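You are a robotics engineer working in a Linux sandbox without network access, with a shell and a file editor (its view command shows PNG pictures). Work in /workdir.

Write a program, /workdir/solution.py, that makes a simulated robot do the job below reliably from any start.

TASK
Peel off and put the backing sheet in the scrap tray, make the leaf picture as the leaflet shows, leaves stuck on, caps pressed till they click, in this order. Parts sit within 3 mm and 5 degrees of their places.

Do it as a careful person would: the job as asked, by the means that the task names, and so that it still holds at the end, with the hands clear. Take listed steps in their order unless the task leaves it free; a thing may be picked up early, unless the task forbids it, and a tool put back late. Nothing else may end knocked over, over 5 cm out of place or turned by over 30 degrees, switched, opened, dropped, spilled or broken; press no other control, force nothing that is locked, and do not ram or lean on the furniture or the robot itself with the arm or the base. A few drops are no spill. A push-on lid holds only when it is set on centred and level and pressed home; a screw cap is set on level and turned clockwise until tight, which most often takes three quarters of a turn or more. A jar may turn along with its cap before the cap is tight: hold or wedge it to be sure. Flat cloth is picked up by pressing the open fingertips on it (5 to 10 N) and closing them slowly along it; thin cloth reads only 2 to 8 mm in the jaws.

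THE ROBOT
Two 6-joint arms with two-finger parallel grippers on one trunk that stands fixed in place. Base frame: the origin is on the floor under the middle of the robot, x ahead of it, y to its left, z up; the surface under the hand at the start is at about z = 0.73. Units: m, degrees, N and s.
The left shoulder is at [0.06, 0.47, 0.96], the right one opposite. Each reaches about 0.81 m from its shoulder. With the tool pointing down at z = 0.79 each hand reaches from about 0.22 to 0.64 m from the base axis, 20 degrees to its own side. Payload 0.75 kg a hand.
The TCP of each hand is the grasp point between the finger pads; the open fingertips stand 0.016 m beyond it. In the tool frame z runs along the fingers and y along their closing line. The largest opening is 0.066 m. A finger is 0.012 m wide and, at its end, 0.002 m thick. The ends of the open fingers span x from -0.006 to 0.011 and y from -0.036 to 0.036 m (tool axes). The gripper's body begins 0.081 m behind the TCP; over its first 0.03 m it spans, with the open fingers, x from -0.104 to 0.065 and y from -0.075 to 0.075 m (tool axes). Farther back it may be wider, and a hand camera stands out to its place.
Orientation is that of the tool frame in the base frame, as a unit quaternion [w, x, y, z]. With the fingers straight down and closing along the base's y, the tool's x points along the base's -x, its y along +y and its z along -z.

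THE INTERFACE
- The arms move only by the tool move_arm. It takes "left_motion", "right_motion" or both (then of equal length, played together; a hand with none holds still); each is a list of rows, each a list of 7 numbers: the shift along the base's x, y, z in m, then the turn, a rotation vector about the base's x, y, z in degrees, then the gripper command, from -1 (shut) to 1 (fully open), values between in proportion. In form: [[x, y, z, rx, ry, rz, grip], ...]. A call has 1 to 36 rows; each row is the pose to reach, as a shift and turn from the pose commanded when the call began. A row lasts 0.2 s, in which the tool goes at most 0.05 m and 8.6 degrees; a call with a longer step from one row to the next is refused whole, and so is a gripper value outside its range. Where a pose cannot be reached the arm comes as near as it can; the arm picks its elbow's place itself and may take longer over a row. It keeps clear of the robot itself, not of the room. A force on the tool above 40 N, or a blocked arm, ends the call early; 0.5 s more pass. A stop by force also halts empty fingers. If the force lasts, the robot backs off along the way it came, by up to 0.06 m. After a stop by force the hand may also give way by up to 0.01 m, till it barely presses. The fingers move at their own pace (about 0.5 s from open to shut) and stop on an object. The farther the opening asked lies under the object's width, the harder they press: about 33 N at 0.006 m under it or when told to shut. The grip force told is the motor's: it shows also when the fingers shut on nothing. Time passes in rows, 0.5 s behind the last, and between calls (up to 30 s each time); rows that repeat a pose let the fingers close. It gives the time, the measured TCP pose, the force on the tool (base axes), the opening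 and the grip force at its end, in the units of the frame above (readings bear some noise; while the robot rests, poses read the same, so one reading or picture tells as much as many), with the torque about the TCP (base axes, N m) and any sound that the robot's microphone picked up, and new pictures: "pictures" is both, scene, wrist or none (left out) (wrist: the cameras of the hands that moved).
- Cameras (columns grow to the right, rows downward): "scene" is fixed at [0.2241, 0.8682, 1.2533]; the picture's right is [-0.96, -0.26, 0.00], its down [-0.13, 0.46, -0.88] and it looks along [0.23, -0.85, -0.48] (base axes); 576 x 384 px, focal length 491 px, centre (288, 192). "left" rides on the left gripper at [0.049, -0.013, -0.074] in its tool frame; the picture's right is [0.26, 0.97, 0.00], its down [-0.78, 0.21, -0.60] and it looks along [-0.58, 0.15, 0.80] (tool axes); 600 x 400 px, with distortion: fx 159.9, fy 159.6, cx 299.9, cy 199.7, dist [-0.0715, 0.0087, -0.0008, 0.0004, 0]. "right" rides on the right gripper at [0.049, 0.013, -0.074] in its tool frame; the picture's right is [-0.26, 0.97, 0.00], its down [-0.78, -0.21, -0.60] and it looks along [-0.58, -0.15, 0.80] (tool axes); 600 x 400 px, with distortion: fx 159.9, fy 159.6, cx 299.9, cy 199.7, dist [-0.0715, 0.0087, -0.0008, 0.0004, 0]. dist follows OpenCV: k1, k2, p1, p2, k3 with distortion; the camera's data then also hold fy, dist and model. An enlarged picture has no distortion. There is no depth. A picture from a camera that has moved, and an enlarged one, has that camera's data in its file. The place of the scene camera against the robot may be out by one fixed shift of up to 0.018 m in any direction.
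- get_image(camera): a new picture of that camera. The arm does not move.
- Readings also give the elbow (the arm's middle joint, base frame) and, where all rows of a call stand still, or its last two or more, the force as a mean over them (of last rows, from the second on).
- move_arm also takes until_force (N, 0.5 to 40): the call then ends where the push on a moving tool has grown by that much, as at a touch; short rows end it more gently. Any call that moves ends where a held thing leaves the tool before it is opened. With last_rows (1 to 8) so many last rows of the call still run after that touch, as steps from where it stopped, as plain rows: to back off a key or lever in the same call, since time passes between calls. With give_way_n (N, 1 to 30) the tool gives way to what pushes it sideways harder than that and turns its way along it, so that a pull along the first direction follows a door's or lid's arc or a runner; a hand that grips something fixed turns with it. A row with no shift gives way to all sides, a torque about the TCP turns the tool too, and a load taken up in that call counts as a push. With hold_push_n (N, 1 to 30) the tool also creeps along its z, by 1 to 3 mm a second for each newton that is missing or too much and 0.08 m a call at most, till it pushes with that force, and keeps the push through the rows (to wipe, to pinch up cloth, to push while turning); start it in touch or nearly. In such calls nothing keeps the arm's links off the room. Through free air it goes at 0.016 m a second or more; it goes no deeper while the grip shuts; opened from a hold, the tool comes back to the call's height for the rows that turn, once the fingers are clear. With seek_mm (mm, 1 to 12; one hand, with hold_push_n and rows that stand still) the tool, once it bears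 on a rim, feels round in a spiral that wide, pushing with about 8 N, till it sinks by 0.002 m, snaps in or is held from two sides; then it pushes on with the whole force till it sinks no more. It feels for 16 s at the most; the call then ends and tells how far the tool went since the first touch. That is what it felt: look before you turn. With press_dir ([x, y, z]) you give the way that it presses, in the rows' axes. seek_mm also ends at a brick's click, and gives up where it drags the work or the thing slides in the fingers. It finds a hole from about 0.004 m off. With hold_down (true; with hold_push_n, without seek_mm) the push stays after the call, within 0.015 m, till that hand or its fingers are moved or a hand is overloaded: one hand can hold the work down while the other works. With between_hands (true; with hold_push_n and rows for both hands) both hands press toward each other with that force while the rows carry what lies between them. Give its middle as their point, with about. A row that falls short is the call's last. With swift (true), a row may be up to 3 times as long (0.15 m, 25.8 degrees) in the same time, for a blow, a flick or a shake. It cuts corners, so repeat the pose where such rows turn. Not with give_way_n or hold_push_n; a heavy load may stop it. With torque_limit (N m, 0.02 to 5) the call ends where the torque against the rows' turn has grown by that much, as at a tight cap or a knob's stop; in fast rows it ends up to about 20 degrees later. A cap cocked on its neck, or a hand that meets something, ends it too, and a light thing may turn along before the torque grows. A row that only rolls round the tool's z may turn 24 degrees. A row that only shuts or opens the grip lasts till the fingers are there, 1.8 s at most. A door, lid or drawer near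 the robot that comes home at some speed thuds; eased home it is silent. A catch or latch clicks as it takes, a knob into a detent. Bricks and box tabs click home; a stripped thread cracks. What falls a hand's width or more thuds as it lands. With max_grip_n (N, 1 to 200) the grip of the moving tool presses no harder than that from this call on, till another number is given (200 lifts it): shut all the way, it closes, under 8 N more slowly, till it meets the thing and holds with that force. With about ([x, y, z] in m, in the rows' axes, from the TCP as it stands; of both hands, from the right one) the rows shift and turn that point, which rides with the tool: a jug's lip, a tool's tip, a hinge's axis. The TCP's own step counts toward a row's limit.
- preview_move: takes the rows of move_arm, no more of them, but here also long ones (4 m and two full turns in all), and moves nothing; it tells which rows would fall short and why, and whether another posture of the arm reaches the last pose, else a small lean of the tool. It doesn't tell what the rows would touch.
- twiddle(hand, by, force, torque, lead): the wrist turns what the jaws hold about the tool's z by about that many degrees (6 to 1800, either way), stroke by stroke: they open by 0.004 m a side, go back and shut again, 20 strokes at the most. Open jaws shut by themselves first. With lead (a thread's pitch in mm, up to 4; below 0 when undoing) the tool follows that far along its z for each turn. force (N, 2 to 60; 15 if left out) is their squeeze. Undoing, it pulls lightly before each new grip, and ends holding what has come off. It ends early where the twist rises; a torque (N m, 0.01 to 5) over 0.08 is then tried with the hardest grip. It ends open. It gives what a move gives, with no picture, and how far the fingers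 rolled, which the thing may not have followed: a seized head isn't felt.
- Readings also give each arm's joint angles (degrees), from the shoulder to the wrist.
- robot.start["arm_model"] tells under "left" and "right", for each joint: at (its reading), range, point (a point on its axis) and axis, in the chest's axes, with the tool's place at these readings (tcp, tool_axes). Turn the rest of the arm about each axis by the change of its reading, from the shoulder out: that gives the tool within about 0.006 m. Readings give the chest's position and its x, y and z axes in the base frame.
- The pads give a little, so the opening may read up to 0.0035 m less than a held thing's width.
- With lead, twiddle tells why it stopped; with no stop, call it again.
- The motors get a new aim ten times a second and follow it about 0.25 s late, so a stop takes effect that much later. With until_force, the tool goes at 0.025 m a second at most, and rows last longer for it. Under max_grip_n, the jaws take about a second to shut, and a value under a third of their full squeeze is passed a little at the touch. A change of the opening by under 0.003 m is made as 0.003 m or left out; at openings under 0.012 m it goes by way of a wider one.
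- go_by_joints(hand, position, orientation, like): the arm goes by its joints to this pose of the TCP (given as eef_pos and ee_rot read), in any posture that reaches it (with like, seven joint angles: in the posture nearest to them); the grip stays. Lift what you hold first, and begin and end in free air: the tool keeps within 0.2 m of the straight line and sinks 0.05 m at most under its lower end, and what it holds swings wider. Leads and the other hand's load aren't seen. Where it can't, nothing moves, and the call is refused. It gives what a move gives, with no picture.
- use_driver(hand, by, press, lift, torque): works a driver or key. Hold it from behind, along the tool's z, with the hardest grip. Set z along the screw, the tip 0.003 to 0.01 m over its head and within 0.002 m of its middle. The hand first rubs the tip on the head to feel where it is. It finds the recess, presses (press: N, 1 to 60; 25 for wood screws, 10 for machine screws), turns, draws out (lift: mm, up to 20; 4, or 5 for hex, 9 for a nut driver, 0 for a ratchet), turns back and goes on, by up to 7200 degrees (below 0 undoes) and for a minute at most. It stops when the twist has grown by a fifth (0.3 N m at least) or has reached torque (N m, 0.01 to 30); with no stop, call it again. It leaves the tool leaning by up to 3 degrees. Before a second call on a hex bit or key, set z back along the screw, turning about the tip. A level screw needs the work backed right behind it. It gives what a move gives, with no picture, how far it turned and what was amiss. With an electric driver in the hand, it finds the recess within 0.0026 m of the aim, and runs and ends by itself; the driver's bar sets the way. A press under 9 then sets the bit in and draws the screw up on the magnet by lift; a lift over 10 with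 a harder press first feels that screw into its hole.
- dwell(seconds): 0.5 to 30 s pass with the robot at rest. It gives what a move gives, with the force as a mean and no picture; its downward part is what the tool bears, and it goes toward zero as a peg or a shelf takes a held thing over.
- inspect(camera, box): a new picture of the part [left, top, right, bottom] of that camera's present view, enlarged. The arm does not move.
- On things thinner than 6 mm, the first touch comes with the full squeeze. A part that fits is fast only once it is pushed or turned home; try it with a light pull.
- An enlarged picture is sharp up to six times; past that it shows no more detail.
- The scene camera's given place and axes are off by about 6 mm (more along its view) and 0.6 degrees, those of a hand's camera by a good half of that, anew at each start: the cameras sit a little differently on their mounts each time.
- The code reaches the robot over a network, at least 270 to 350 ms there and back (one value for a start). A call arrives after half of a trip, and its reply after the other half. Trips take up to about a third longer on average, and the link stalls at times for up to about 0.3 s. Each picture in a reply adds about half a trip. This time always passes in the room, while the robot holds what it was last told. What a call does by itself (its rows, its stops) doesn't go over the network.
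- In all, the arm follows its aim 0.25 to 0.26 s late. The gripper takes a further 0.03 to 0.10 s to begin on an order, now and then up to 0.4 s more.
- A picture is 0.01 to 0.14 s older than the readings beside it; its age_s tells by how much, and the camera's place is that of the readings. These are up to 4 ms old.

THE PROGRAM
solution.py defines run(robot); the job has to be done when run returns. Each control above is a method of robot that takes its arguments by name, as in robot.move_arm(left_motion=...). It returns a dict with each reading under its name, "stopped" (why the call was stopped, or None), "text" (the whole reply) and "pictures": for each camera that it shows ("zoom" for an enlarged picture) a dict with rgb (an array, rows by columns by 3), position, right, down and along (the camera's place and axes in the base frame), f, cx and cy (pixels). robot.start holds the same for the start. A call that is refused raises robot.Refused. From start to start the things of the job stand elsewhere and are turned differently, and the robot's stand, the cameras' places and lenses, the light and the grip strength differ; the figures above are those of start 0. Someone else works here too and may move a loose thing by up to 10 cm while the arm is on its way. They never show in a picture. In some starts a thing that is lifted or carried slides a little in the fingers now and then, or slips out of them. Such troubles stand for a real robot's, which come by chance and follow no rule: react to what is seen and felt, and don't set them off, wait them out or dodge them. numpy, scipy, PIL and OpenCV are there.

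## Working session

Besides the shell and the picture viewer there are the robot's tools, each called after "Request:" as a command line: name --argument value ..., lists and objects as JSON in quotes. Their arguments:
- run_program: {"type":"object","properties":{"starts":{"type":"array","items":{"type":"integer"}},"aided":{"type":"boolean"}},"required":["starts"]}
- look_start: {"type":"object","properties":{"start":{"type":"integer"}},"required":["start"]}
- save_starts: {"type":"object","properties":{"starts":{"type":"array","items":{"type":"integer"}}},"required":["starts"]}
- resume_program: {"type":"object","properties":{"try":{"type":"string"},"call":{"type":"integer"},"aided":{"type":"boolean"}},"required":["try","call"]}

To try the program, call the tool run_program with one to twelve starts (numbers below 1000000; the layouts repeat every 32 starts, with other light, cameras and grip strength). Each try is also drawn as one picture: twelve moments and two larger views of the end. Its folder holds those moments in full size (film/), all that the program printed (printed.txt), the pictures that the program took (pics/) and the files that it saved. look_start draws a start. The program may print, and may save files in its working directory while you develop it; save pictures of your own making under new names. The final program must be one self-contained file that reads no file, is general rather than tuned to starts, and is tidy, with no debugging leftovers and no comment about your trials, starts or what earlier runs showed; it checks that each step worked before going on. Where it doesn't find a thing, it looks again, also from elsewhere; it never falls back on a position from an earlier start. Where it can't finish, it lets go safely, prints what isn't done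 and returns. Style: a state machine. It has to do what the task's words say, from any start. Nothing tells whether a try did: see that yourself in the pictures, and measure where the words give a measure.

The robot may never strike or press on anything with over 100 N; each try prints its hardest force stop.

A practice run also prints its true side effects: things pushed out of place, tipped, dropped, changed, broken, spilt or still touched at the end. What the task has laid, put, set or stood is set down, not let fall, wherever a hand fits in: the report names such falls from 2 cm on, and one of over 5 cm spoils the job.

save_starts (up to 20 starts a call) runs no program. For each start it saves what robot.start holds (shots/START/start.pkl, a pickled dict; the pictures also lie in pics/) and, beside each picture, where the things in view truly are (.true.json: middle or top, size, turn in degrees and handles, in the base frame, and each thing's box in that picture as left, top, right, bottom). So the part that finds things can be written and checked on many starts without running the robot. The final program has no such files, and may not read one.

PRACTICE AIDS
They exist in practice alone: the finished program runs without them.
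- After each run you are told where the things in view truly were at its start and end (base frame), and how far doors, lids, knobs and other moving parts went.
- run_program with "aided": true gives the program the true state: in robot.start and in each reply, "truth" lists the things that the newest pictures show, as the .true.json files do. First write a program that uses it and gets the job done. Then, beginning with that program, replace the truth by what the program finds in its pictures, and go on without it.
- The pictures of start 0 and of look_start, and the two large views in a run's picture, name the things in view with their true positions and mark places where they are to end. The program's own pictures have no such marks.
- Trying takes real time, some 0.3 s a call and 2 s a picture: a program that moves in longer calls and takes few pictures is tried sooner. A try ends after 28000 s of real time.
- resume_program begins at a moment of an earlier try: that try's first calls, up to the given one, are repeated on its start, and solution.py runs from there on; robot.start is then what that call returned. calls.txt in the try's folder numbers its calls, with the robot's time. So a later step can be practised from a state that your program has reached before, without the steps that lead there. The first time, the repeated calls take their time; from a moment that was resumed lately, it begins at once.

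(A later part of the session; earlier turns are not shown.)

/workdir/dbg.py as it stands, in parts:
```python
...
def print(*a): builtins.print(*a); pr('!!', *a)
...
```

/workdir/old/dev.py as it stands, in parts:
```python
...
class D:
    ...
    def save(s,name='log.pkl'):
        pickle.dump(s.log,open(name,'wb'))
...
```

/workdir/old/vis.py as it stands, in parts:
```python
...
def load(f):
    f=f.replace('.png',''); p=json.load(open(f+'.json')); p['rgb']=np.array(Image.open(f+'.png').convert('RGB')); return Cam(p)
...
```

```bash
cd /workdir; cat src/i_job.py src/h_worker.py
```

```text
# ---------------------------------------------------------------- the job

PATIENCE = 11


class State(Enum):
    SURVEY = auto()
    PEEL = auto()
    LEAVES = auto()
    FRAME = auto()
    CAPS = auto()
    CENTRE = auto()
    CHECK = auto()
    END = auto()


class Job:
    """The state machine. Each state does one piece of work, checks it, and names the next state."""

    def __init__(self, robot):
        self.worker = Worker(robot)
        self.scene, self.planner = self.worker.scene, self.worker.planner
        self.state, self.tries = State.SURVEY, Counter()
        self.peeled, self.capped, self.faults = False, {}, []

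    def run(self):
        steps = {State.SURVEY: self.survey, State.PEEL: self.peel, State.LEAVES: self.lay_leaf,
                 State.FRAME: self.lay_frame, State.CAPS: self.press_cap, State.CENTRE: self.centre_panel,
                 State.CHECK: self.check}
        while self.state is not State.END:
            try:
                self.state = steps[self.state]()
            except Setback as setback:
                print(f"Setback: {setback}")
                self.state = self.recover()
        self.safely(self.worker.park)
        print(f"Not done: {', '.join(self.left_to_do())}." if self.left_to_do() else "The leaf picture is finished.")

    def recover(self):
        """Backs off and tries again; now and then, after a new look at everything."""
        stage = (self.state, len(self.left_to_do()))
        self.tries[stage] += 1
        self.safely(self.worker.back_off)
        if self.tries[stage] > PATIENCE:
            tidy_up = self.scene.frame.base and self.state not in (State.CENTRE, State.CHECK)
            return State.CENTRE if tidy_up else State.END
        return State.SURVEY if self.tries[stage] % 4 == 0 else self.state

    @staticmethod
    def safely(action):
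        for _ in range(3):
            try:
                return action()
            except Setback as setback:
                print(f"Setback: {setback}")

    def left_to_do(self):
        scene = self.scene
        parts = [scene.sheet] * (not self.peeled) + scene.loose([*scene.leaves, scene.frame, *scene.caps])
        return [part.name for part in parts] + self.faults

    def survey(self):
        worker, scene = self.worker, self.scene
        large, leaves, caps = map(scene.loose, ([scene.tray, scene.frame], scene.leaves, scene.caps))
        for part in large + leaves + caps:
            scene.forget(part)
        for hand in worker.hands:
            hand.located = False
        worker.use(worker.right)
        for part in large:
            scene.find(worker.right, part, worker.right.wide, scene.mat.pose.p, 0.36)
        worker.sweep(large + leaves + caps, worker.regions(NEAR_REGIONS))
        for part in large + leaves:
            worker.require(part)
        return State.PEEL

    def peel(self):
        worker, scene, planner = self.worker, self.scene, self.planner
        sheet, tray = scene.sheet, scene.tray
        if self.peeled:
            return State.LEAVES
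        worker.require(tray)
        worker.require(sheet)
        prising = partial(self._tab_costs, least=min(15 + 5 * self.tries[sheet], 30) * DEG)
        if sheet.base:
            worker.slide(planner.best_slide([lambda panels: prising(panels).min(-1), *self._layings()]))
        costs = prising(sheet.pose)
        worker.pick(sheet, Way(worker.right, sheet.holds[costs.argmin()], sheet.pose, None, costs.min()))
        self.tries[sheet] += 1
        hand = worker.hand
        scene.panel.loosen(lying(0.003, 2 * DEG))
        hand.move(hand.pose.raised(0.03))
        floor = Pose.flat(tray.pose.p - UP * tray.depth, wrap(tray.pose.yaw, tray.symmetry))
        tool = floor @ sheet.holds[self._tab_costs(floor).argmin()]
        hand.move(tool.raised(0.036))
        if not sheet.bluer_beside(scene.look(hand)[0]) or tray.match < 0.2:
            scene.forget(tray)
            raise Setback("the tray doesn't show under the backing sheet")
        hand.move(tool.raised(0.008))
        hand.settle(tool.raised(0.005), across=0.002, height=0.002, angle=2 * DEG)
        for gap in (0.004, 0.008, 0.012):
            hand.open_to(gap)
        worker.let_go()
        sheet.pose = floor
        wide = worker.view(floor.p, 0.24, 15 * DEG)[0]
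        seen = all(scene.find(worker.hand, part, wide, floor.p, 0.15) for part in (tray, sheet))
        if not seen or not tray.contains(sheet.pose(CORNERS * sheet.half)).all():
            raise Setback("the backing sheet isn't in the tray")
        sheet.pose = sheet.nearest_to(floor)
        self.peeled = True
        return State.LEAVES

    def _tab_costs(self, poses, least=0.0):
        """The costs of the holds that lean at least this far off the tab. The tray stands by the right hand."""
        sheet = self.scene.sheet
        strain = self.worker.right.strain(poses[..., None] @ sheet.holds)
        return Planner.cost(sheet, strain, 0) + IMPOSSIBLE * (sheet.leans - sheet.leans[0] < least - 1e-6)

    def lay_leaf(self):
        worker, scene, planner = self.worker, self.scene, self.planner
        leaves = scene.loose(scene.leaves)
        if not leaves:
            return State.FRAME
        leaf = leaves[0]
        worker.require(leaf)
        worker.slide(planner.best_slide(self._layings()))
        worker.set_down(worker.fetch(leaf, scene.panel, leaf.place))
        self.tries[leaf] += 1
        self._check_leaf(leaf)
        self._stick(leaf)
        self._check_leaf(leaf)
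        leaf.put(leaf.pose, leaf.spread, scene.panel)
        return State.LEAVES

    def _layings(self):
        scene = self.scene
        return [partial(self.planner.laying, part) for part in scene.loose([*scene.leaves, scene.frame])
                if part in scene.known]

    def misplacement(self, part):
        """How far the part is from its place on the panel, as a share of the 3 mm and 5 degrees allowed."""
        place = self.scene.panel.pose @ part.place
        miss = part.nearest_to(place) - place
        return max(length(miss[:2]) / 0.003, length(miss[3:]) / (5 * DEG))

    def _check_leaf(self, leaf):
        scene = self.scene
        scene.note(leaf, leaf.pose.levelled(scene.panel.top + leaf.thick), lying(0.0015, 3 * DEG))
        self.worker.look_at_panel(leaf.surroundings())
        if leaf.match < 0.3:
            scene.forget(leaf)
            raise Setback(f"the {leaf.name} doesn't show at its place")
        if self.misplacement(leaf) > min(0.4 + 0.12 * self.tries[leaf], 0.9):
            raise Setback(f"the {leaf.name} lies off its place")

    def _stick(self, leaf):
        """Presses the leaf onto the glue with the shut fingertips."""
        hand = self.worker.hand
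        hand.open_to(0)
        top = pads_at(leaf.pose.p, heading_of(hand.pose), tilt_of(hand.pose), 0.0001)
        hand.move(top.raised(0.005))
        hand.settle(top.raised(0.003), across=0.002, height=0.0015, angle=3 * DEG)
        hand.press(top.raised(-0.0005), FINGER_TIP, 12)
        hand.link.call("dwell", seconds=1.5)
        hand.relax()
        hand.move(top.raised(0.025))
        hand.open_to(OPENING)

    def lay_frame(self):
        worker, scene, frame = self.worker, self.scene, self.scene.frame
        if frame.base:
            return State.CAPS
        worker.require(frame)
        worker.slide(self.planner.best_slide(self._layings()))
        target = worker.fetch(frame, scene.panel, frame.place)
        hand = worker.hand
        worker.look_at_held(target)
        hand.move(worker.over(target, Pin.height + 0.005))
        worker.thread(target, Pin.height)
        worker.let_go()
        hand.open_to(OPENING)
        scene.note(frame, target.pose, spread_of(0.001, 1 * DEG), scene.panel)
        scene.look(hand, frame.surroundings())
        miss = frame.pose - target.pose
        if frame.match < 0.35 or np.abs(miss[:3]).max() > 0.0025 or length(miss[3:]) > 2 * DEG:
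            scene.forget(frame)
            frame.put(frame.pose, spread_of())
            raise Setback("the frame doesn't sit on the panel")
        frame.put(frame.pose.levelled(target.pose.p[2]), lying(0.0004, 0.3 * DEG), scene.panel)
        return State.CAPS

    def press_cap(self):
        worker, scene, planner = self.worker, self.scene, self.planner
        if not scene.loose(scene.caps):
            return State.CENTRE
        if not any(cap in scene.known for cap in scene.loose(scene.caps)):
            worker.require(scene.loose(scene.caps)[0])
        caps = [cap for cap in scene.loose(scene.caps) if cap in scene.known]
        for cap in caps:
            if cap.pose.lean > 15 * DEG:
                self.tries[cap] += 1
                if self.tries[cap] > PATIENCE:
                    raise Setback("a cap won't stand upright")
                worker.shift(cap, planner.righting(cap))
                return State.CAPS
        cap, pin, slide = planner.next_cap(caps, [pin for pin in scene.pins if pin not in self.capped])
        worker.slide(slide)
        target = worker.fetch(cap, pin, pin.seat)
        hand, depth = worker.hand, Pin.height - Frame.thick
        hand.move(worker.over(target, depth + 0.005).shifted(0.012 * along(heading_of(hand.pose))))
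        worker.look_at_panel(pin.surroundings(0.012))
        hand.move(worker.over(target, depth + 0.005))
        clicks = worker.link.clicks
        seated = worker.thread(target, depth)
        for force in (18, 26, 33):
            if worker.link.clicks == clicks and hand.miss(seated, hand.hold.p)[2] < 0.0027:
                hand.press(seated, hand.hold.p, force)
        if worker.link.clicks == clicks:
            raise Setback("the cap doesn't click")
        scene.panel.loosen(lying(0.002, 1 * DEG))
        worker.let_go()
        scene.note(cap, target.pose, lying(0.0003, 0), scene.panel)
        self.capped[pin] = cap
        worker.look_at_panel(cap.surroundings(0.012))
        return State.CAPS

    def centre_panel(self):
        """Slides the finished picture back to the middle of the mat."""
        worker, scene = self.worker, self.scene
        middle = scene.mat.pose.raised(scene.panel.thick)
        worker.view(scene.mat.pose.p, 0.24, 20 * DEG, scene.mat.surroundings())
        self.tries[scene.panel] += 1
        miss = scene.panel.pose(CORNERS * PIN_AT) - middle(CORNERS * PIN_AT)
        if length(miss).max() < 0.001 + 0.0003 * self.tries[scene.panel] or self.tries[scene.panel] > 4:
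            return State.CHECK
        worker.slide(self.planner.best_slide([partial(self.planner.drag, scene.frame, goal=middle)]))
        worker.drag(scene.frame, middle, exactly=True)
        return State.CENTRE

    def check(self):
        """Measures the finished picture; what lies under the pressed caps can only be reported."""
        self.worker.look_at_panel(self.scene.panel.surroundings())
        self.faults = [f"{part.name} at its place" for part in (*self.scene.leaves, self.scene.frame)
                       if self.misplacement(part) > 1]
        return State.END


def run(robot):
    Job(robot).run()
# ---------------------------------------------------------------- looking, taking and putting

CLEAR_Z = 0.805
HOVER = 0.035
REGION_HALF = 0.115
NEAR_REGIONS = [(-0.17, y) for y in (-0.1, -0.31, 0.1, 0.31)]
FAR_REGIONS = [(0.05, y) for y in (0.31, 0.1, -0.1, -0.31)]
PROBES = [0 * UP] * 2 + [0.0018 * along(angle * DEG) for angle in (180, 60, 300, 0, 240, 120)]


class Worker:
    """The two hands at work, one at a time; the other waits at the side."""

    def __init__(self, robot):
        self.link, self.scene = Link(robot), Scene()
        self.hands = self.left, self.right = [Hand(self.link, side) for side in SHOULDER]
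        self.planner = Planner(self.scene, self.hands)
        self.hand, self.origin, self.handled = self.left, None, None

    def travel(self, goal):
        """Goes up, across and down."""
        ways = [pose.raised(CLEAR_Z - pose(FINGER_TIP)[2]) for pose in (self.hand.pose, goal)
                if pose(FINGER_TIP)[2] < CLEAR_Z - 0.004]
        self.hand.move(*ways, goal, step=0.035)

    def park(self):
        self.travel(Pose((0.3, 0.44 * self.hand.sign, 0.98), tool_axes(0)))
        self.hand.open_to(OPENING)

    def use(self, hand):
        if hand is not self.hand:
            self.park()
            self.hand = hand
        if not hand.calibrated:
            self._calibrate()
        if not hand.located:
            self._locate()
        return hand

    def _calibrate(self):
        """Tries the fingertips against one background after another."""
        hand = self.hand
        for heading, tilt in ((30, 25), (0, 0), (55, 40), (-20, 45), (10, -15)):
            self.travel(tips_at((0.38, 0.42 * hand.sign, 1.0), hand.sign * heading * DEG, tilt * DEG))
            if hand.calibrate():
                return
        raise Setback(f"the {hand.side} camera doesn't make out the fingertips")

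    def _locate(self):
        """Finds the mat, or once that is known, the hand's own place against it."""
        hand, scene = self.hand, self.scene
        for x, y, heading in ((0.4, 0.07, -12), (0.35, 0.16, -25), (0.45, -0.03, -5), (0.42, 0.2, -10)):
            if scene.known:
                x, y = scene.mat.pose((x - 0.53, y * hand.sign, 0))[:2] * [1, hand.sign]
            self.travel(tips_at((x, y * hand.sign, 1.0), heading * hand.sign * DEG, 12 * DEG))
            if scene.known or scene.find_mat(hand):
                scene.look(hand, scene.mat.surroundings(0.02))
                if scene.mat.match > 0.5 and scene.mat.in_sight > 100:
                    hand.located = True
                    return
        raise Setback(f"the {hand.side} camera doesn't find the mat")

    def view(self, point, distance, slant, *focus):
        """Looks at a point from this far, and from about this far off the vertical, where things don't glare."""
        headings = HEADINGS[7:-7, None]
        tools = Pose(point, tool_axes(headings, TILTS)) @ Pose(np.array([0.085, 0, -1]) * distance - [0.049, 0, -0.074])
        costs = [2 * hand.strain(tools) + np.abs(TILTS + 5 * DEG - slant) + 0.1 * np.abs(headings)
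                 + 0.6 * length(point - SHOULDER[hand.side]) + 0.08 * (hand is not self.hand) for hand in self.hands]
        hand, heading, tilt = lowest(costs)
        self.use(self.hands[hand])
        self.travel(tools[heading, tilt])
        self.hand.open_to(OPENING)
        return self.scene.look(self.hand, *focus)

    def sweep(self, parts, centres, distance=0.27, slant=22 * DEG):
        """Looks round each centre in turn, till all the parts are found."""
        scene = self.scene
        for centre in centres:
            missing = [part for part in parts if part not in scene.known]
            if not missing:
                return
            wide, close = self.view(centre, distance, slant, centre + CORNERS * REGION_HALF)
            for part in missing:
                view, half = (wide, 0.3) if part.half > 0.05 else (close, REGION_HALF)
                if not scene.find(self.hand, part, view, centre, half) and part in scene.caps:
                    break

    def regions(self, places):
        return [self.scene.mat.pose((x, y, 0)) for x, y in places]

    def require(self, part):
        """Looks for a part that isn't known: where it was last, then everywhere, then from elsewhere."""
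        last = [np.r_[part.pose.p[:2], MAT_Z]] if part.local else []
        for distance, slant in ((0.24, 22 * DEG), (0.3, 34 * DEG), (0.22, -8 * DEG)):
            self.sweep([part], last, distance, slant)
        for distance, slant in ((0.24, 26 * DEG), (0.22, 5 * DEG)):
            self.sweep([part], self.regions(NEAR_REGIONS + FAR_REGIONS), distance, slant)
        if part not in self.scene.known:
            raise Setback(f"the {part.name} is nowhere to be seen")

    def look_at_panel(self, *focus):
        """A look before something is put on the panel, or done to it."""
        before, views = self.scene.panel.pose, self.scene.look(self.hand, *focus)
        if not self.scene.find_panel(views[0]):
            raise Setback("the panel doesn't show where it was")
        if length(self.scene.panel.pose.p - before.p) > 0.015:
            raise Setback("the panel has been moved")
        return views

    def reach_for(self, part, way):
        """Brings the open fingers round the part."""
        if way.cost >= IMPOSSIBLE:
            self.scene.doubt(part)
            raise Setback(f"no hand can take the {part.name} where it should go")
        hand, scene = self.use(way.hand), self.scene
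        self.travel((way.start @ way.tool).raised(HOVER))
        self.handled = part
        scene.failed_reaches.append(way.start @ way.tool)
        hand.open_to(part.gap)
        if part.base:
            self.look_at_panel(part.surroundings(0.015))
        elif not scene.find(hand, part, scene.look(hand, part.surroundings(0.02))[1], way.start.p, 0.02, [way.start]):
            raise Setback(f"the {part.name} isn't where it was")
        change = part.nearest_to(way.start) - way.start
        if length(change[:3]) > 0.012 or length(change[3:]) > 20 * DEG:
            raise Setback(f"the {part.name} lies otherwise than it seemed")
        for height in (0.012, 0):
            tool = (part.nearest_to(way.start) @ way.tool).raised(height)
            hand.move(tool.raised(0.002))
            hand.settle(tool, across=0.0012, height=0.001 + height / 5, angle=1.5 * DEG)
            scene.look(hand, (hand.pose @ way.tool.inverse()).p + CORNERS * min(part.half + 0.008, 0.06))
            if part.in_sight > 20 and part.match < 0.2:
                scene.doubt(part)
                raise Setback(f"the {part.name} isn't under the fingers")
        hand.settle(part.nearest_to(way.start) @ way.tool, across=0.0015, height=0.001, angle=2 * DEG)
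        scene.failed_reaches.pop()
        return hand

    def pick(self, part, way):
        hand = self.reach_for(part, way)
        self.origin = part.nearest_to(way.start)
        hand.open_to(0)
        self.scene.forget(part)
        part.put(self.origin, spread_of())
        if hand.gap < 0.006 and part is not self.scene.sheet:
            raise Setback(f"the fingers missed the {part.name}")
        hand.held, hand.hold = part, part.gripped(hand.pose.inverse() @ self.origin)

    def over(self, target, height=0.0):
        """The tool pose that has the held part this far over the target."""
        return (target.pose @ self.hand.hold.inverse()).raised(height)

    def landing(self, target, height):
        """The same, but if the part has slid up between the fingertips, it is their height that counts."""
        tool = self.over(target)
        tips = tool(np.vstack([PAD[1:3] + side * LEFT * self.hand.gap / 2 for side in (1, -1)]))
        return tool.raised(height + max(np.max(self.scene.floor(tips) - tips[:, 2]), 0))

    def carry(self, target):
        """Lifts the held part just over all that is in the way, and takes it over the target."""
        hand, part = self.hand, self.hand.held
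        start, goal = (hand.pose @ hand.hold).p, target.pose.p
        level = self.scene.floor(np.linspace(start, goal, 40), 1.2 * part.half + 0.012).max() + part.thick + 0.013
        hand.move(hand.pose.raised(max(level - start[2], 0.004)))
        hand.move(self.over(target, level - goal[2]))

    def look_at_held(self, target):
        hand = self.hand
        hand.held.pose = hand.pose @ hand.hold
        focus = hand.held.close_ups(hand.pose(hand.mount.p))
        views = self.look_at_panel(*focus) if target.base else self.scene.look(hand, *focus)
        if hand.held.in_sight > 20 and hand.held.match < 0.2:
            raise Setback(f"the {hand.held.name} has shifted in the fingers")
        return views

    def set_down(self, target):
        """Lowers the held part onto the target and lets go."""
        hand = self.hand
        for height in (0.009, 0.003):
            self.look_at_held(target)
            if height > 0.005:
                hand.move(self.landing(target, height + 0.002))
            hand.settle(self.landing(target, height), hand.hold.p, across=0.0008, height=0.001 + height / 5)
        hand.settle(self.landing(target, 0.0004), hand.hold.p, across=0.0007, height=0.0009)
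        self.let_go()

    def let_go(self):
        hand, part = self.hand, self.hand.held
        hand.relax()
        part.put(hand.pose @ hand.hold, spread_of())
        hand.held = None
        hand.open_to(part.gap)
        hand.move(hand.pose.raised(0.025))

    def shift(self, part, way):
        """Puts the part down elsewhere on the board."""
        self.pick(part, way)
        target = Body(way.goal)
        self.carry(target)
        self.set_down(target)
        view = self.scene.look(self.hand, part.surroundings(0.03))[1]
        self.scene.find(self.hand, part, view, part.pose.p, 0.03, [part.pose])
        self.require(part)

    def fetch(self, part, base, place):
        """Takes the part and carries it over a place on the base, by way of a stop if that is easier."""
        way = self.planner.way(part, base.pose @ place)
        if way.cost > DETOUR + 0.2 and part.half < 0.05:
            stop, cost = self.planner.relay(part, base.pose @ place)
            if cost < way.cost:
                self.shift(part, self.planner.way(part, stop))
                way = self.planner.way(part, base.pose @ place)
        target = Body()
        target.put(way.goal, spread_of(), base)
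        self.pick(part, way)
        self.carry(target)
        return target

    def thread(self, target, depth):
        """Feels the held part down over pins that enter it by this depth. Returns the tool pose that seats it.

        If they block it, the height at which they do tells how far the pictures err along the line of sight."""
        hand, bias = self.hand, 0 * UP
        angle = min(0.0008 / hand.held.half, 1.5 * DEG)
        for probe in PROBES:
            aside = bias + turn(UP * heading_of(hand.pose)) @ probe
            for _ in range(3):
                hand.settle(self.over(target, depth + 0.004).shifted(aside), hand.hold.p, 0.0006, 0.0012, angle)
                before = self.over(target) - hand.pose
                self.look_at_held(target)
                if length((self.over(target) - hand.pose - before)[:2]) < 0.0004:
                    break
            seated = self.over(target).shifted(aside)
            height = self._sink(seated, angle)
            if height < 0.0033:
                return seated
            sight = target.pose.p - hand.wide.pose.p
            bias = sight / sight[2] * np.clip(bias[2] + height - depth, 0, 0.003)
            hand.relax()
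            hand.move(seated.raised(height + 0.004), trust=0.3)
        raise Setback(f"the {hand.held.name} doesn't go over the pin")

    def _sink(self, goal, angle):
        """Lowers the held part in small steps, as far as it goes with ease. Returns its height over the goal."""
        hand, lead = self.hand, 0.002
        weights = np.array([0.0005, 0.0005, 0.0007, angle, angle, angle])
        height = -hand.miss(goal, hand.hold.p)[2]
        while height > 0.0012 and lead < 0.006:
            hand.nudge(goal.raised(height - lead), hand.hold.p, weights, trust=0)
            height, before = -hand.miss(goal, hand.hold.p)[2], height
            lead = max(lead + 0.0011 - (before - height), 0.002)
        return height

    def slide(self, slide):
        for handle, goal in slide.legs:
            self.drag(handle, goal)

    def drag(self, handle, goal, exactly=False):
        """Slides the panel to the goal by a pin or by the frame."""
        panel, way = self.scene.panel, self.planner.way(handle, goal @ handle.local, dragged=True)
        hand = self.reach_for(handle, way)
        hand.open_to(0)
        if hand.gap < 0.002:
            raise Setback(f"the fingers missed the {handle.name}")
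        start, sag = handle.nearest_to(way.start), hand.sag
        hold = handle.gripped(hand.pose.inverse() @ start) @ start.inverse() @ panel.pose
        tool = (goal @ hold.inverse()).raised(0.0005)
        try:
            hand.move(tool, step=0.008, trust=0.7)
            if exactly:
                hand.settle(tool, hold.p, 0.001, 0.002, 0.7 * DEG)
        finally:
            panel.put((hand.pose @ hold).levelled(panel.top), lying(0.003, 3 * DEG))
            handle.loosen(handle.play)
            hand.sag = sag
        hand.relax()
        hand.open_to(handle.gap)
        hand.move(hand.pose.raised(2 * HOVER))
        self.look_at_panel()

    def back_off(self):
        """Leaves the hand empty and clear of everything; a part that it holds goes back where it was."""
        hand, part = self.hand, self.hand.held
        if part and (hand.gap > 0.004 or part is self.scene.sheet):
            try:
                self.carry(Body(self.origin))
                hand.move(self.landing(Body(self.origin), 0.003))
                hand.settle(self.landing(Body(self.origin), 0.002), hand.hold.p, 0.002, 0.0015, 3 * DEG)
            except Setback as setback:
                print(f"Setback: {setback}")
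        if part:
            part.put(hand.pose @ hand.hold, spread_of())
            hand.held = None
        if hand.opening == 0:
            hand.open_to(self.handled.gap)
        hand.move(hand.pose.raised(max(CLEAR_Z + 0.02 - hand.pose(FINGER_TIP)[2], 0.002)))
        self.scene.panel.loosen(lying(0.002, 1 * DEG))
```

```bash
cd /workdir; ls runs/050_start182/pics | grep png | tr '\n' ' ' | cut -c1-2500; echo; python - <<'P'
from PIL import Image
import glob
fs=sorted(glob.glob('runs/050_start182/film/*.png'))[1:7]
ims=[Image.open(f).convert('RGB') for f in fs]
print(ims[0].size)
w,h=576,384
S=Image.new('RGB',(3*w,2*h))
for i,im in enumerate(ims): S.paste(im.resize((w,h)),((i%3)*w,(i//3)*h))
S.save('/tmp/m.png')
P
cat src/e_hand.py
```

```text
000_left.png 000_right.png 000_scene.png 004_right.png 005_zoom.png 008_right.png 009_right.png 010_zoom.png 013_right.png 014_zoom.png 015_zoom.png 016_zoom.png 019_right.png 020_zoom.png 021_zoom.png 023_zoom.png 024_zoom.png 025_zoom.png 026_zoom.png 027_zoom.png 031_left.png 032_zoom.png 035_left.png 036_zoom.png 038_left.png 040_zoom.png 041_zoom.png 044_left.png 045_zoom.png 046_zoom.png 047_zoom.png 048_zoom.png 049_zoom.png 055_right.png 056_zoom.png 060_right.png 061_zoom.png 064_right.png 066_zoom.png 075_right.png 081_right.png 082_zoom.png 089_right.png 090_zoom.png 094_right.png 095_zoom.png 101_right.png 121_left.png 122_zoom.png 127_right.png 128_zoom.png 130_right.png 131_zoom.png 135_right.png 136_zoom.png 144_right.png 159_right.png 160_zoom.png 164_left.png 165_zoom.png 170_right.png 171_zoom.png 174_right.png 175_zoom.png 178_right.png 180_zoom.png 188_right.png 189_zoom.png 194_right.png 207_left.png 210_left.png 211_zoom.png 215_left.png 216_zoom.png 219_left.png 220_zoom.png 222_left.png 223_zoom.png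 225_left.png 226_zoom.png 230_right.png 231_zoom.png 234_left.png 235_zoom.png 239_left.png 240_zoom.png 243_left.png 244_zoom.png 247_left.png 248_zoom.png 255_left.png 256_zoom.png 265_left.png 266_zoom.png 269_left.png 270_zoom.png 276_left.png 277_zoom.png 280_left.png 281_zoom.png 286_left.png 287_zoom.png 297_left.png 298_zoom.png 302_left.png 303_zoom.png 305_left.png 306_zoom.png 310_left.png 311_zoom.png 316_left.png 317_zoom.png 322_left.png 323_zoom.png 336_left.png 337_zoom.png 342_right.png 343_zoom.png 345_right.png 346_zoom.png 348_right.png 349_zoom.png 350_zoom.png 351_zoom.png 352_zoom.png 353_zoom.png 354_zoom.png 355_zoom.png 356_zoom.png 357_zoom.png 358_zoom.png 359_zoom.png 362_right.png 363_zoom.png 364_zoom.png 367_left.png 368_zoom.png 370_left.png 371_zoom.png 373_left.png 374_zoom.png 376_left.png 377_zoom.png 382_right.png 383_zoom.png 385_right.png 386_zoom.png 388_right.png 389_zoom.png 390_zoom.png 391_zoom.png 392_zoom.png 393_zoom.png 394_zoom.png 395_zoom.png 396_zoom.png 397_zoom.png 399_right.png 401_zoom.png 402_zoom.png 403_zoom.png 404_zoom.png 407_left.png 408_zoom.png 410_left.png 411_zoom.png 413_left.png 414_zoom.png 416_left.png 417_zoom.png 422_right.png 423_zoom.png 425_right.png 426_zoom.png 428_right.png 429_zoom.png 431_right.png 432_zoom.png 435_right.png 436_zoom.png 438_right.png 439_zoom.png 441_right.png 442_zoom.png 445_right.png 446_zoom.png 449_right.png 450_zoom.png 452_right.png

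(640, 400)
# ---------------------------------------------------------------- the hands

OFFSET_SIGMA = np.array([2.5, 1.2, 1.8, 3.0, 2.0, 2.5]) * DEG
PLAY_SIGMA = np.array([0.08, 0.2, 0.2, 0.25, 0.3, 0.4]) * DEG
SHIFT_SIGMA = np.array([0.015, 0.015, 0.004])
SCATTER = np.array([0.055, 0.13, 0.25, 0.1, 0.18, 0.12]) * DEG
STIFFNESS = np.array([2.5, 4.5, 4.8, 1.2, 2.6, 1.0]) / DEG
FINGER_BOX = [210, 100, 390, 220]
TRUNK_X = 0.148
HAND_CORNERS = np.array([(0.094, 0.025, -0.092), (0.094, -0.025, -0.092), (0.028, 0.102, -0.07),
                         (0.028, -0.102, -0.07), (0.053, 0, -0.185)])


class Link:
    """The robot, its newest readings, and how many clicks it has heard."""

    def __init__(self, robot):
        self.robot = robot
        self.readings = dict(robot.start)
        self.clicks = 0

    def call(self, control, **arguments):
        try:
            reply = getattr(self.robot, control)(**arguments)
        except self.robot.Refused as refusal:
            raise Setback(f"the robot refused {control}: {refusal}")
        self.readings.update(reply)
        self.clicks += any(line.startswith("heard") and ("snap" in line or "click" in line)
                           for line in reply["text"].splitlines())
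        return reply


def friction(joints):
    """How far each joint trails its aim while it slides."""
    reach = np.sin(joints[1] + 0.2) + np.sin(joints[1] + joints[2])
    return np.array([0.12, 0.2 + 0.43 * reach, 0.5, 0.17, 0.25, 0.12]) * DEG - 0.8 * SCATTER


def between(start, end, shares, point):
    """Tool poses that take a point of the tool straight from start to end, never turning to face the robot."""
    a, b = heading_of(start), heading_of(end)
    first, last = turn(-UP * a) @ start.R, turn(-UP * b) @ end.R
    axes = turn(times(a + shares * (b - a), UP)) @ turn(times(shares, turn_of(last @ first.T))) @ first
    return Pose(start(point) + times(shares, end(point) - start(point)), axes) @ Pose(-point)


class Hand:
    """One arm with its gripper and camera.

    The joints' readings are off by a fixed part and by play; both are estimated from pictures, so that
    pose is where the tool truly is. The joints are soft: each is aimed ahead by its friction and by its sag,
    which is learnt from the readings. hold is the pose of the held part in the tool frame."""

    def __init__(self, link, side):
        self.link, self.side, self.sign = link, side, np.sign(SHOULDER[side][1])
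        self.mount, self.wide, self.calibrated, self.located = None, None, False, False
        self.error = np.zeros(15)
        self.covariance = np.diag(np.r_[OFFSET_SIGMA, PLAY_SIGMA, SHIFT_SIGMA] ** 2)
        self.joints = self.aim = joints_of(side, self._read_pose())
        self.sag = np.zeros(6)
        self.opening = OPENING
        self.held, self.hold = None, None

    def reading(self, name):
        return self.link.readings[f"{self.side}_{name}"]

    def _read_pose(self):
        return Pose(self.reading("eef_pos"), Rotation.from_quat(np.roll(self.reading("ee_rot"), -1)).as_matrix())

    @property
    def gap(self):
        return self.reading("finger_gap")

    @property
    def pose(self):
        return chain_of(self.side, self.joints + self.error[:6] + self.error[6:12])[0].shifted(self.error[12:])

    def joints_for(self, tool):
        return joints_of(self.side, tool.shifted(-self.error[12:])) - self.error[:6] - self.error[6:12]

    def strain(self, tools):
        """0 where the arm takes a pose with ease, 1 at the limit of a joint or close to the trunk."""
        joints = self.joints_for(tools)
        _, shoulder, elbow, roll, pitch, twist = np.moveaxis(joints, -1, 0) / DEG
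        room = chain_of(self.side, joints)[0][..., None](HAND_CORNERS)[..., 0].min(-1) - TRUNK_X
        beyond = length(tools((0, 0, -HAND_LENGTH)) - SHOULDER[self.side]) - 0.59
        limits = [(shoulder - 52) / 16, (55 - elbow) / 27, (elbow - 140) / 25, (abs(roll) - 40) / 40,
                  (25 - pitch) / 13, (pitch - 100) / 20, abs(twist) / 1500, (abs(twist) - 135) / 30,
                  (0.04 - room) / 0.03, (abs(heading_of(tools)) / DEG - 85) / 45]
        return np.max(limits, 0) + 30 * np.maximum(beyond, 0)

    def _moved_to(self, joints):
        """Takes new joint readings; the further a joint went, the less is known of its play."""
        travel = np.abs(joints - self.joints)
        kept = np.exp(-travel / (3 * DEG))
        fade = np.r_[np.ones(6), kept, np.ones(3)]
        noise = np.r_[travel * 0.002 * DEG, PLAY_SIGMA ** 2 * (1 - kept ** 2), np.zeros(3)]
        self.error = self.error * fade
        self.covariance = self.covariance * np.outer(fade, fade) + np.diag(noise)
        self.joints = joints

    def _play(self, aims, **options):
        """Runs rows that take the joints' aim through these values."""
        start, tools = chain_of(self.side, self.aim)[0], chain_of(self.side, aims)[0]
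        twists = np.array([np.zeros(6)] + [tools[row] - start for row in range(len(aims))])
        rows = []
        for last, twist in zip(twists, twists[1:]):
            count = int(max(length((twist - last)[:3]) / 0.045, length((twist - last)[3:]) / (8 * DEG))) + 1
            rows += [[*t[:3], *t[3:] / DEG, 2 * self.opening / OPENING - 1]
                     for t in np.linspace(last, twist, count + 1)[1:]]
        reply = self.link.call("move_arm", **{f"{self.side}_motion": np.array(rows).tolist()}, **options)
        self._moved_to(joints_of(self.side, self._read_pose()))
        self.aim = self.joints if reply["stopped"] else aims[-1]
        if reply["stopped"]:
            raise Setback(f"the {self.side} arm was stopped: {reply['stopped']}")
        return reply

    def _drive(self, path, trust, loads=0.0, **options):
        """Takes the joints along the path, aiming ahead of each moving one by its friction and its load."""
        here, lead, aims = self.joints, np.zeros(6), []
        for joints in path:
            going = np.abs(joints - here) > 0.01 * DEG
            lead = np.where(going, np.sign(joints - here) * friction(joints), lead)
            here = np.where(going, joints, here)
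            aims.append(here + self.sag + lead)
        reply = self._play(np.array(aims) + loads / STIFFNESS, **options)
        if "out of reach" in reply["text"]:
            self.aim = self.joints + self.sag
        else:
            self.sag = self.sag + trust * (here - self.joints)
        return reply

    def move(self, *goals, step=0.02, trust=0.9):
        """Takes the fingertips along straight lines through the goals, easing into each."""
        path, start = [], self.pose
        for goal in goals:
            swing = abs(heading_of(goal) - heading_of(start)) + length(goal.R[2] - start.R[2])
            count = int(max(length(goal.p - start.p) / step, swing / (6 * DEG))) + 1
            shares = np.r_[np.arange(1, count), count - np.array([0.4, 0.12, 0])] / count
            path += list(self.joints_for(between(start, goal, shares, FINGER_TIP)))
            start = goal
        for rows in np.array_split(path, len(path) // (9 if self.held else 22) + 1):
            self._drive(rows, trust)

    def miss(self, goal, point):
        """The shift of a point of the tool, and the turn, that are left to go."""
        return np.r_[goal(point) - self.pose(point), (goal - self.pose)[3:]]

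    def nudge(self, goal, point, weights, trust=0.35):
        """One small step toward the goal, made with as few joints as will do: each brings its scatter."""
        pose, jacobian = chain_of(self.side, self.joints)
        effect = np.vstack([jacobian[:3] + np.cross(jacobian[3:].T, pose.R @ point).T, jacobian[3:]]) / weights[:, None]
        wanted, best = self.miss(goal, point) / weights, (np.inf, None)
        for used in np.ndindex((2,) * 6):
            columns = effect * used
            step = np.linalg.solve(columns.T @ columns + 1000 * np.eye(6), columns.T @ wanted)
            left = length(wanted - effect @ step)
            cost = left ** 2 + 100 * max(left - 0.7, 0) + np.sum((columns * SCATTER) ** 2)
            if cost < best[0]:
                best = (cost, step)
        return self._drive([self.joints + best[1]], trust)

    def settle(self, goal, point=FINGER_TIP, across=0.0007, height=0.001, angle=1.0 * DEG):
        """Steps a point of the tool to the goal, within tolerances that widen if it takes long.

        It ends early if the tool bears on something."""
        weights, sag = np.array([across, across, height, angle, angle, angle]), self.sag
        for count in range(12):
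            miss = self.miss(goal, point)
            if length(miss / weights) < max(1, 0.4 + 0.12 * count):
                return
            if count > 2 and (miss[2] < -0.0045 or (miss[2] < 0 and self.reading("contact_force")[2] > 21)):
                break
            self.nudge(goal, point, weights)
        self.sag = sag
        if length(self.miss(goal, point) / weights) > 3:
            raise Setback(f"the {self.side} hand doesn't get where it should")

    def press(self, goal, point, force):
        """Goes toward the goal and then builds up a downward push at a point of the tool."""
        path = self.joints_for(between(self.pose, goal, np.minimum(np.arange(1, 9) / 3, 1), point))
        pose, jacobian = chain_of(self.side, path[-1])
        load = jacobian.T @ np.r_[-UP, np.cross(pose.R @ point, -UP)]
        return self._drive(path, 0, times(force * np.clip((np.arange(8) - 2) / 4, 0, 1), load))

    def relax(self):
        return self._drive([self.joints] * 2, 0)

    def open_to(self, gap):
        if gap != self.opening:
            self.opening = gap
            self.relax()

    def _placed(self, view):
        view.pose = self.pose @ self.mount @ Pose(R=self.wide.told.R.T @ view.told.R)
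        for solid in finger_solids(self.gap):
            view.hide(self.pose(solid))
        return view

    def _enlarged(self, box):
        return View(self.link.call("inspect", camera=self.side, box=[int(v) for v in box])["pictures"]["zoom"])

    def picture(self):
        self.wide = View(self._drive([self.joints], 0, pictures="wrist")["pictures"][self.side])
        self.mount = self.mount or self._read_pose().inverse() @ self.wide.told
        return self._placed(self.wide)

    def zoom(self, points):
        """An enlarged picture that shows the points; it follows a plain picture from the same place."""
        pixels = np.clip(self.wide.project(points), 0, self.wide.size)
        low, high = pixels.min(0), pixels.max(0)
        half = np.clip(np.max((high - low) / self.wide.size) * 0.5, 1 / 12, 0.35) * self.wide.size
        middle = np.clip((low + high) / 2, half, self.wide.size - half)
        return self._placed(self._enlarged(np.r_[middle - half, middle + half]))

    def calibrate(self):
        """Finds how the camera sits on the hand, from where it sees the fingertips."""
        self.picture()
        view = self._enlarged(FINGER_BOX)
        fingers = Body(Pose(), outline=finger_edges(self.gap))

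        def fit_from(place):
            camera = Body(Pose(place, self.mount.R), spread_of(0.004, 0.007))
            view.pose = camera.pose @ Pose(R=self.wide.told.R.T @ view.told.R)
            fit_edges([view], [fingers], camera)
            return fingers.support, camera.pose

        fits = [fit_from(self.mount.p + shift) for shift in product((-0.008, 0, 0.008), repeat=3)]
        mount = fit_from(max(fits, key=lambda fit: fit[0])[1].p)[1]
        if fingers.match > 0.72:
            self.mount, self.calibrated = mount, True
        return self.calibrated

    def doubt(self, share):
        """Forgets a share of what is known about the arm's errors."""
        self.covariance = self.covariance + np.diag((share * np.r_[OFFSET_SIGMA, PLAY_SIGMA, SHIFT_SIGMA]) ** 2)

    def fit(self, views, bodies, screens=(), tries=16):
        """Fits the bodies and this hand's own pose to its views."""
        jacobian = chain_of(self.side, self.joints)[1]
        root = np.linalg.cholesky(self.covariance)
        carrier = Body(self.pose, np.hstack([jacobian, jacobian, np.eye(6, 3)]) @ root)
        step, covariance = fit_edges(views, bodies, carrier, screens, tries)
        self.error = self.error + root @ step
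        self.covariance = root @ covariance @ root.T + np.diag(np.r_[np.zeros(6), (PLAY_SIGMA / 4) ** 2, np.zeros(3)])
```

View /tmp/m.png

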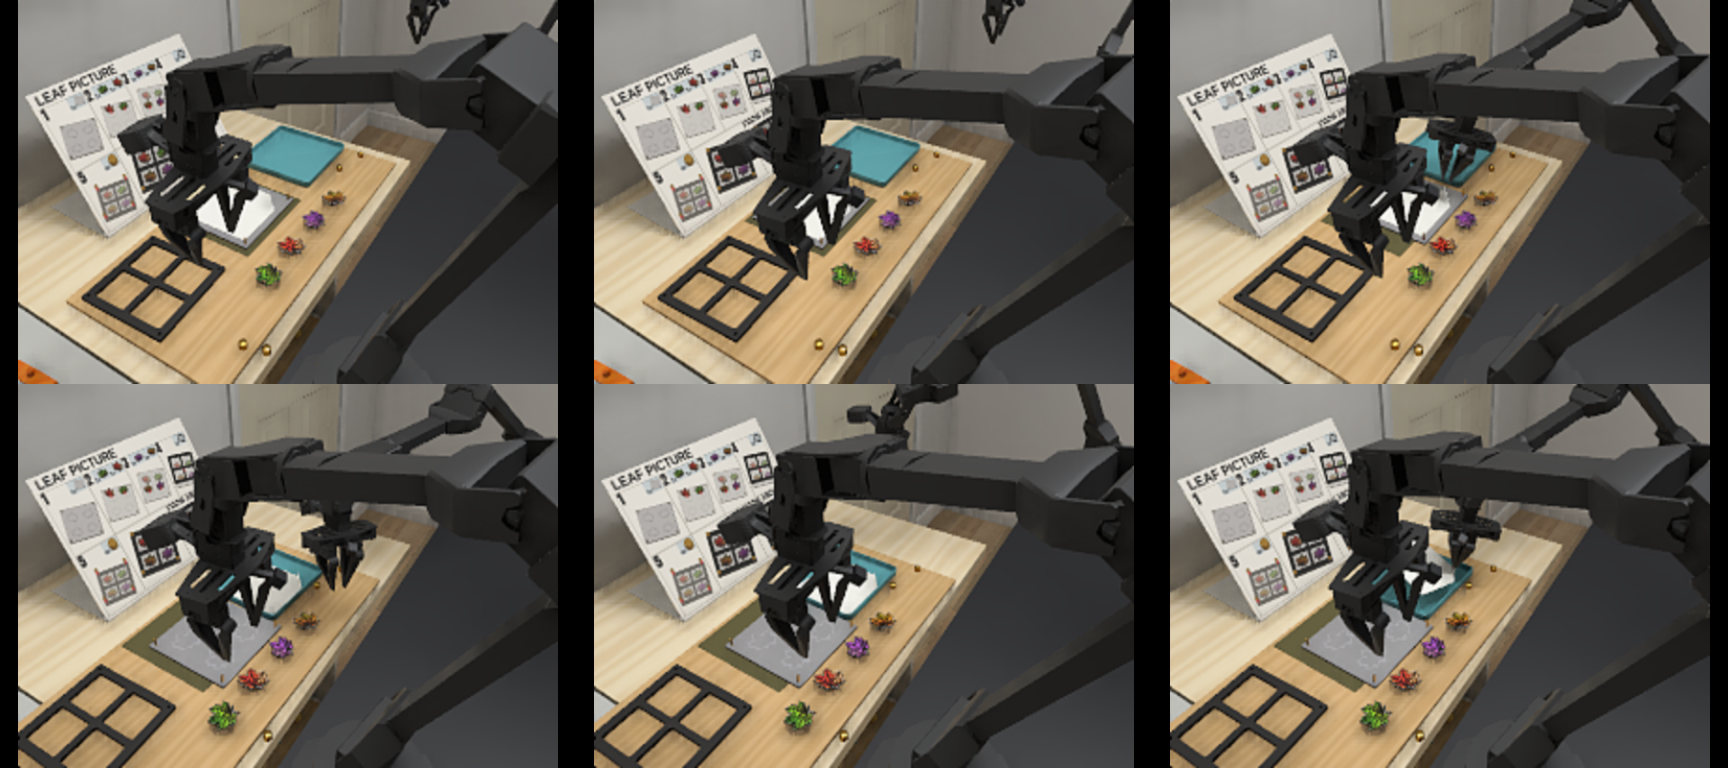

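```bash
cd /workdir; python - <<'P'
from PIL import Image
import glob,json
R='runs/050_start182/pics/'
fs=['094_right','095_zoom','101_right','127_right']
S=Image.new('RGB',(1800,1200))
for i,f in enumerate(fs):
    S.paste(Image.open(R+f+'.png').convert('RGB').resize((900,600)),((i%2)*900,(i//2)*600))
    j=json.load(open(R+f+'.json')); print(f,{k:j[k] for k in j if k in('position','along')})
S.save('/tmp/m.png')
P
cat > solution.py <<'P'
def run(robot):
    print(robot.start['text'][:1500])
    r = robot.get_image(camera='scene')
    T = r.get('truth') or []; T = T.get('things', T) if isinstance(T, dict) else T
    for t in T:
        if any(n in t['name'] for n in ('sheet','tray','board','foil')): print(t['name'], t.get('centre'), t.get('top'), t.get('yaw'), t.get('tilt'))
    robot.get_image(camera='right')
P
sed -n '/^class Sheet/,/^class Leaf/p;/^class Tray/,/^class /p' src/d_parts.py; sed -n '/def floor/,/def /p;/def look/,/def find/p' src/f_scene.py
```

```text
094_right {'position': [0.3741, 0.0466, 0.8417], 'along': [0.4859, -0.3454, -0.8028]}
095_zoom {'position': [0.3741, 0.0466, 0.8417], 'along': [0.4861, -0.3454, -0.8027]}
101_right {'position': [0.4419, -0.1288, 0.8729], 'along': [0.1823, -0.648, -0.7395]}
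127_right {'position': [0.4034, 0.0417, 0.8799], 'along': [0.5228, -0.343, -0.7804]}
class Sheet(Part):
    """The backing sheet; one corner stands up as a tab.

    Fingers with the first of the leans lie flat on the tab; with more, they prise the sheet off as they shut."""

    name, half, thick = "backing sheet", 0.077, 0.0003
    contrast = np.array([[-0.4, 0.0, -0.1, 0.0], [-0.9, 0.0, -0.1, 0.0], [0.0, 0.0, -1.0, 0.0]])
    tab, leans, gap = np.array([-0.056, -0.056, 0.011]), np.arange(-10, 41, 2.5) * DEG, 0.026

    def __init__(self):
        super().__init__(outline=square_edges(self.half, 0.008))
        axes = turn(times(self.leans, along(-np.pi / 4))) @ tool_axes(-np.pi / 4)
        self.holds, self.hold_costs = Pose(self.tab, axes) @ Pose(-FINGER_TIP), self.leans - self.leans[0]

    def silhouette(self, eye):
        return self.outline[:0] if self.base else self.outline

    def distance(self, points):
        return length((points - self.pose(self.tab))[..., :2]) - 0.025

    @property
    def top(self):
        return self.pose.p[2] + 0.03

    def gripped(self, hold):
        return self.holds[0].inverse()

    def bluer_beside(self, view):
        """Whether what shows past its near edge is bluer than itself, as the tray is and the panel isn't."""
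        strips = self.pose(lattice([-self.half - 0.008, -self.half + 0.017], np.arange(-0.03, 0.031, 0.005)))
        beside, own = np.median(view.sample(view.project(strips))[..., 3], axis=1)
        return beside > 1.2 * own


class Tray(Part):
class Tray(Part):
    name, half, thick, depth, taper = "scrap tray", 0.1, 0.02, 0.016, 0.2
    name, half, thick, depth, taper = "scrap tray", 0.1, 0.02, 0.016, 0.2
    contrast = np.array([[1.0, -0.8, 0.0, 0.0]])
    contrast = np.array([[1.0, -0.8, 0.0, 0.0]])


    def __init__(self):
    def __init__(self):
        super().__init__(outline=square_edges(self.half, 0.016))
        super().__init__(outline=square_edges(self.half, 0.016))


    def silhouette(self, eye):
    def silhouette(self, eye):
        edges = self.outline
        edges = self.outline
        facing = ((eye - edges.points) * edges.outward).sum(1) > eye[2] * self.taper
        facing = ((eye - edges.points) * edges.outward).sum(1) > eye[2] * self.taper
        return Edges(edges.points - times(facing * self.thick, UP + self.taper * edges.outward),
        return Edges(edges.points - times(facing * self.thick, UP + self.taper * edges.outward),
                     edges.tangents, edges.outward)
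                     edges.tangents, edges.outward)


    def stances(self, guess):
    def stances(self, guess):
        return super().stances(guess)[:1]
        return super().stances(guess)[:1]


    def distance(self, points):
    def distance(self, points):
        return np.abs(super().distance(points) + 0.003) - 0.003
        return np.abs(super().distance(points) + 0.003) - 0.003


    def contains(self, points):
    def contains(self, points):
        return super().distance(points) < 0
        return super().distance(points) < 0


    def covers(self, points, eye):
    def covers(self, points, eye):
        at_rim = crossing(self.pose.inverse()(points), self.pose.inverse()(eye), 0)
        at_rim = crossing(self.pose.inverse()(points), self.pose.inverse()(eye), 0)
        return super().covers(points, eye) & ~(self.contains(points) & (self.clearance(at_rim) < -0.007))
        return super().covers(points, eye) & ~(self.contains(points) & (self.clearance(at_rim) < -0.007))




class Frame(Part):
class Frame(Part):
    name, half, thick, wall = "frame", 0.092, 0.008, 0.008
    place, gap, play, least_match = Pose(UP * thick), 0.022, lying(0.001, 0.4 * DEG), 0.56
    slack = spread_of((0.001, 0.0003, 0.001), (0.5 * DEG, 1 * DEG, 0.5 * DEG))

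    def __init__(self):
        windows = [square_edges(WINDOW_HALF, 0.006, corner * WINDOW_AT, -1) for corner in CORNERS]
        super().__init__(outline=Edges.joined([square_edges(self.half, 0.003), *windows]))
        offsets, tilts = np.array([0.018, 0.024, 0.032, 0.045, 0.06])[:, None], TILTS[3:]
        self.holds = pads_at(times(offsets, -AHEAD) - UP * 0.003, 0, tilts, 0.0035).listed()
        self.hold_costs = (6 * (offsets - offsets[0]) + tilt_cost(tilts)).ravel()

    def silhouette(self, eye):
        edges = super().silhouette(eye)
        return edges[np.abs(edges.points).max(1) < PIN_AT] if self.base else edges

    def clearance(self, xy):
        return np.maximum(super().clearance(xy), WINDOW_HALF - np.abs(np.abs(xy) - WINDOW_AT).max(-1))

    def close_ups(self, eye):
        holes = sorted(self.pose(CORNERS * PIN_AT), key=lambda hole: length(hole - eye))
        box = np.vstack([CORNERS * 0.014, CORNERS * 0.014 - UP * 0.027])
        return [*super().close_ups(eye), holes[0] + box, holes[1] + box]

    def gripped(self, hold):
        square = turn(np.cross(hold.R[:, 1], LEFT)) @ hold.R
        return Pose(square @ hold.R.T @ hold.p * [1, 0, 1], square)


class Leaf(Part):
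    def floor(self, points, margin=0.0, but=None):
        """The height of the highest thing within the margin of each point."""
        heights = [np.where(part.distance(points) < margin, part.top, TABLE_Z) for part in self.obstacles(but)]
        if self.tray in self.known:
            heights.append(np.where(self.tray.contains(points), self.tray.top - self.tray.depth, TABLE_Z))
        return np.max(heights, 0)

    def crowding(self, tools, part):
    def look(self, hand, *focus):
        """Updates the hand, what it holds and all that it sees; each focus holds points to be enlarged."""
        views = [hand.picture()] + [hand.zoom(points) for points in focus]
        held = [hand.held] if hand.held else []
        if hand.held and hand.held is not self.sheet:
            self._follow_held(hand, views)
        elif hand.held:
            hand.held.pose = hand.pose @ hand.hold
        best_of([hand, *views, *self.known], self._trials(hand, views, held))
        return views

    def _trials(self, hand, views, screens):
        """A fit from what is known; if the mat or the panel then match badly, also one that doubts it."""
        yield lambda: self._follow(hand, views, screens, 0)
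        if not hand.located or (self.mat.in_sight > 40 and self.mat.match < 0.4):
            yield lambda: 0.85 * self._follow(hand, views, screens, 0.4) * (self.mat.match > 0.5)
        elif match_of(self.on_panel, unseen=1) < 0.4:
            yield lambda: 0.85 * self._follow(hand, views, screens, 0.2) * (match_of(self.on_panel) > 0.45)

    def _follow(self, hand, views, screens, doubt):
        """Fits the hand and the known parts. Parts that don't show where they should have no say, and stay."""
        hand.doubt(doubt)
        before, sight = [(part, part.local, part.spread) for part in self.known], snapshot([hand, *views])
        self.panel.loosen(doubt * lying(0.01, 3 * DEG))
        for part in self.loose(self.known[1:]):
            part.loosen(lying(0.0003, 0.2 * DEG * (part not in self.caps)))
        priors, tries = snapshot(self.known), 60 if doubt else 12
        hand.fit(views, self.known, screens, tries)
        strays = [part for part in self.known
                  if max(other.match for other in self.known if part in (other, other.base)) < 0.25]
        for part, local, spread in before:
            if part in strays:
                part.local, part.spread = local, spread
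        if sum(part.in_sight for part in strays) > 40:
            restore(sight + [(part, state) for part, state in priors if part not in strays])
            hand.fit(views, [part for part in self.known if part not in strays], screens + strays, tries)
        return sum(part.support for part in self.known)

    def _follow_held(self, hand, views):
        part, axes = hand.held, np.kron(np.eye(2), hand.pose.R)

        def fit(factor):
            part.put(hand.pose @ part.gripped(hand.hold), axes @ part.slack * factor)
            fit_edges(views[1:] or views, [part])
            return part.match - 0.02 * factor

        best_of([part], [lambda: fit(1), lambda: fit(6)])
        if part.match > part.least_match:
            hand.hold = hand.pose.inverse() @ part.pose
        part.pose = hand.pose @ hand.hold

    def find_mat(self, hand):
```

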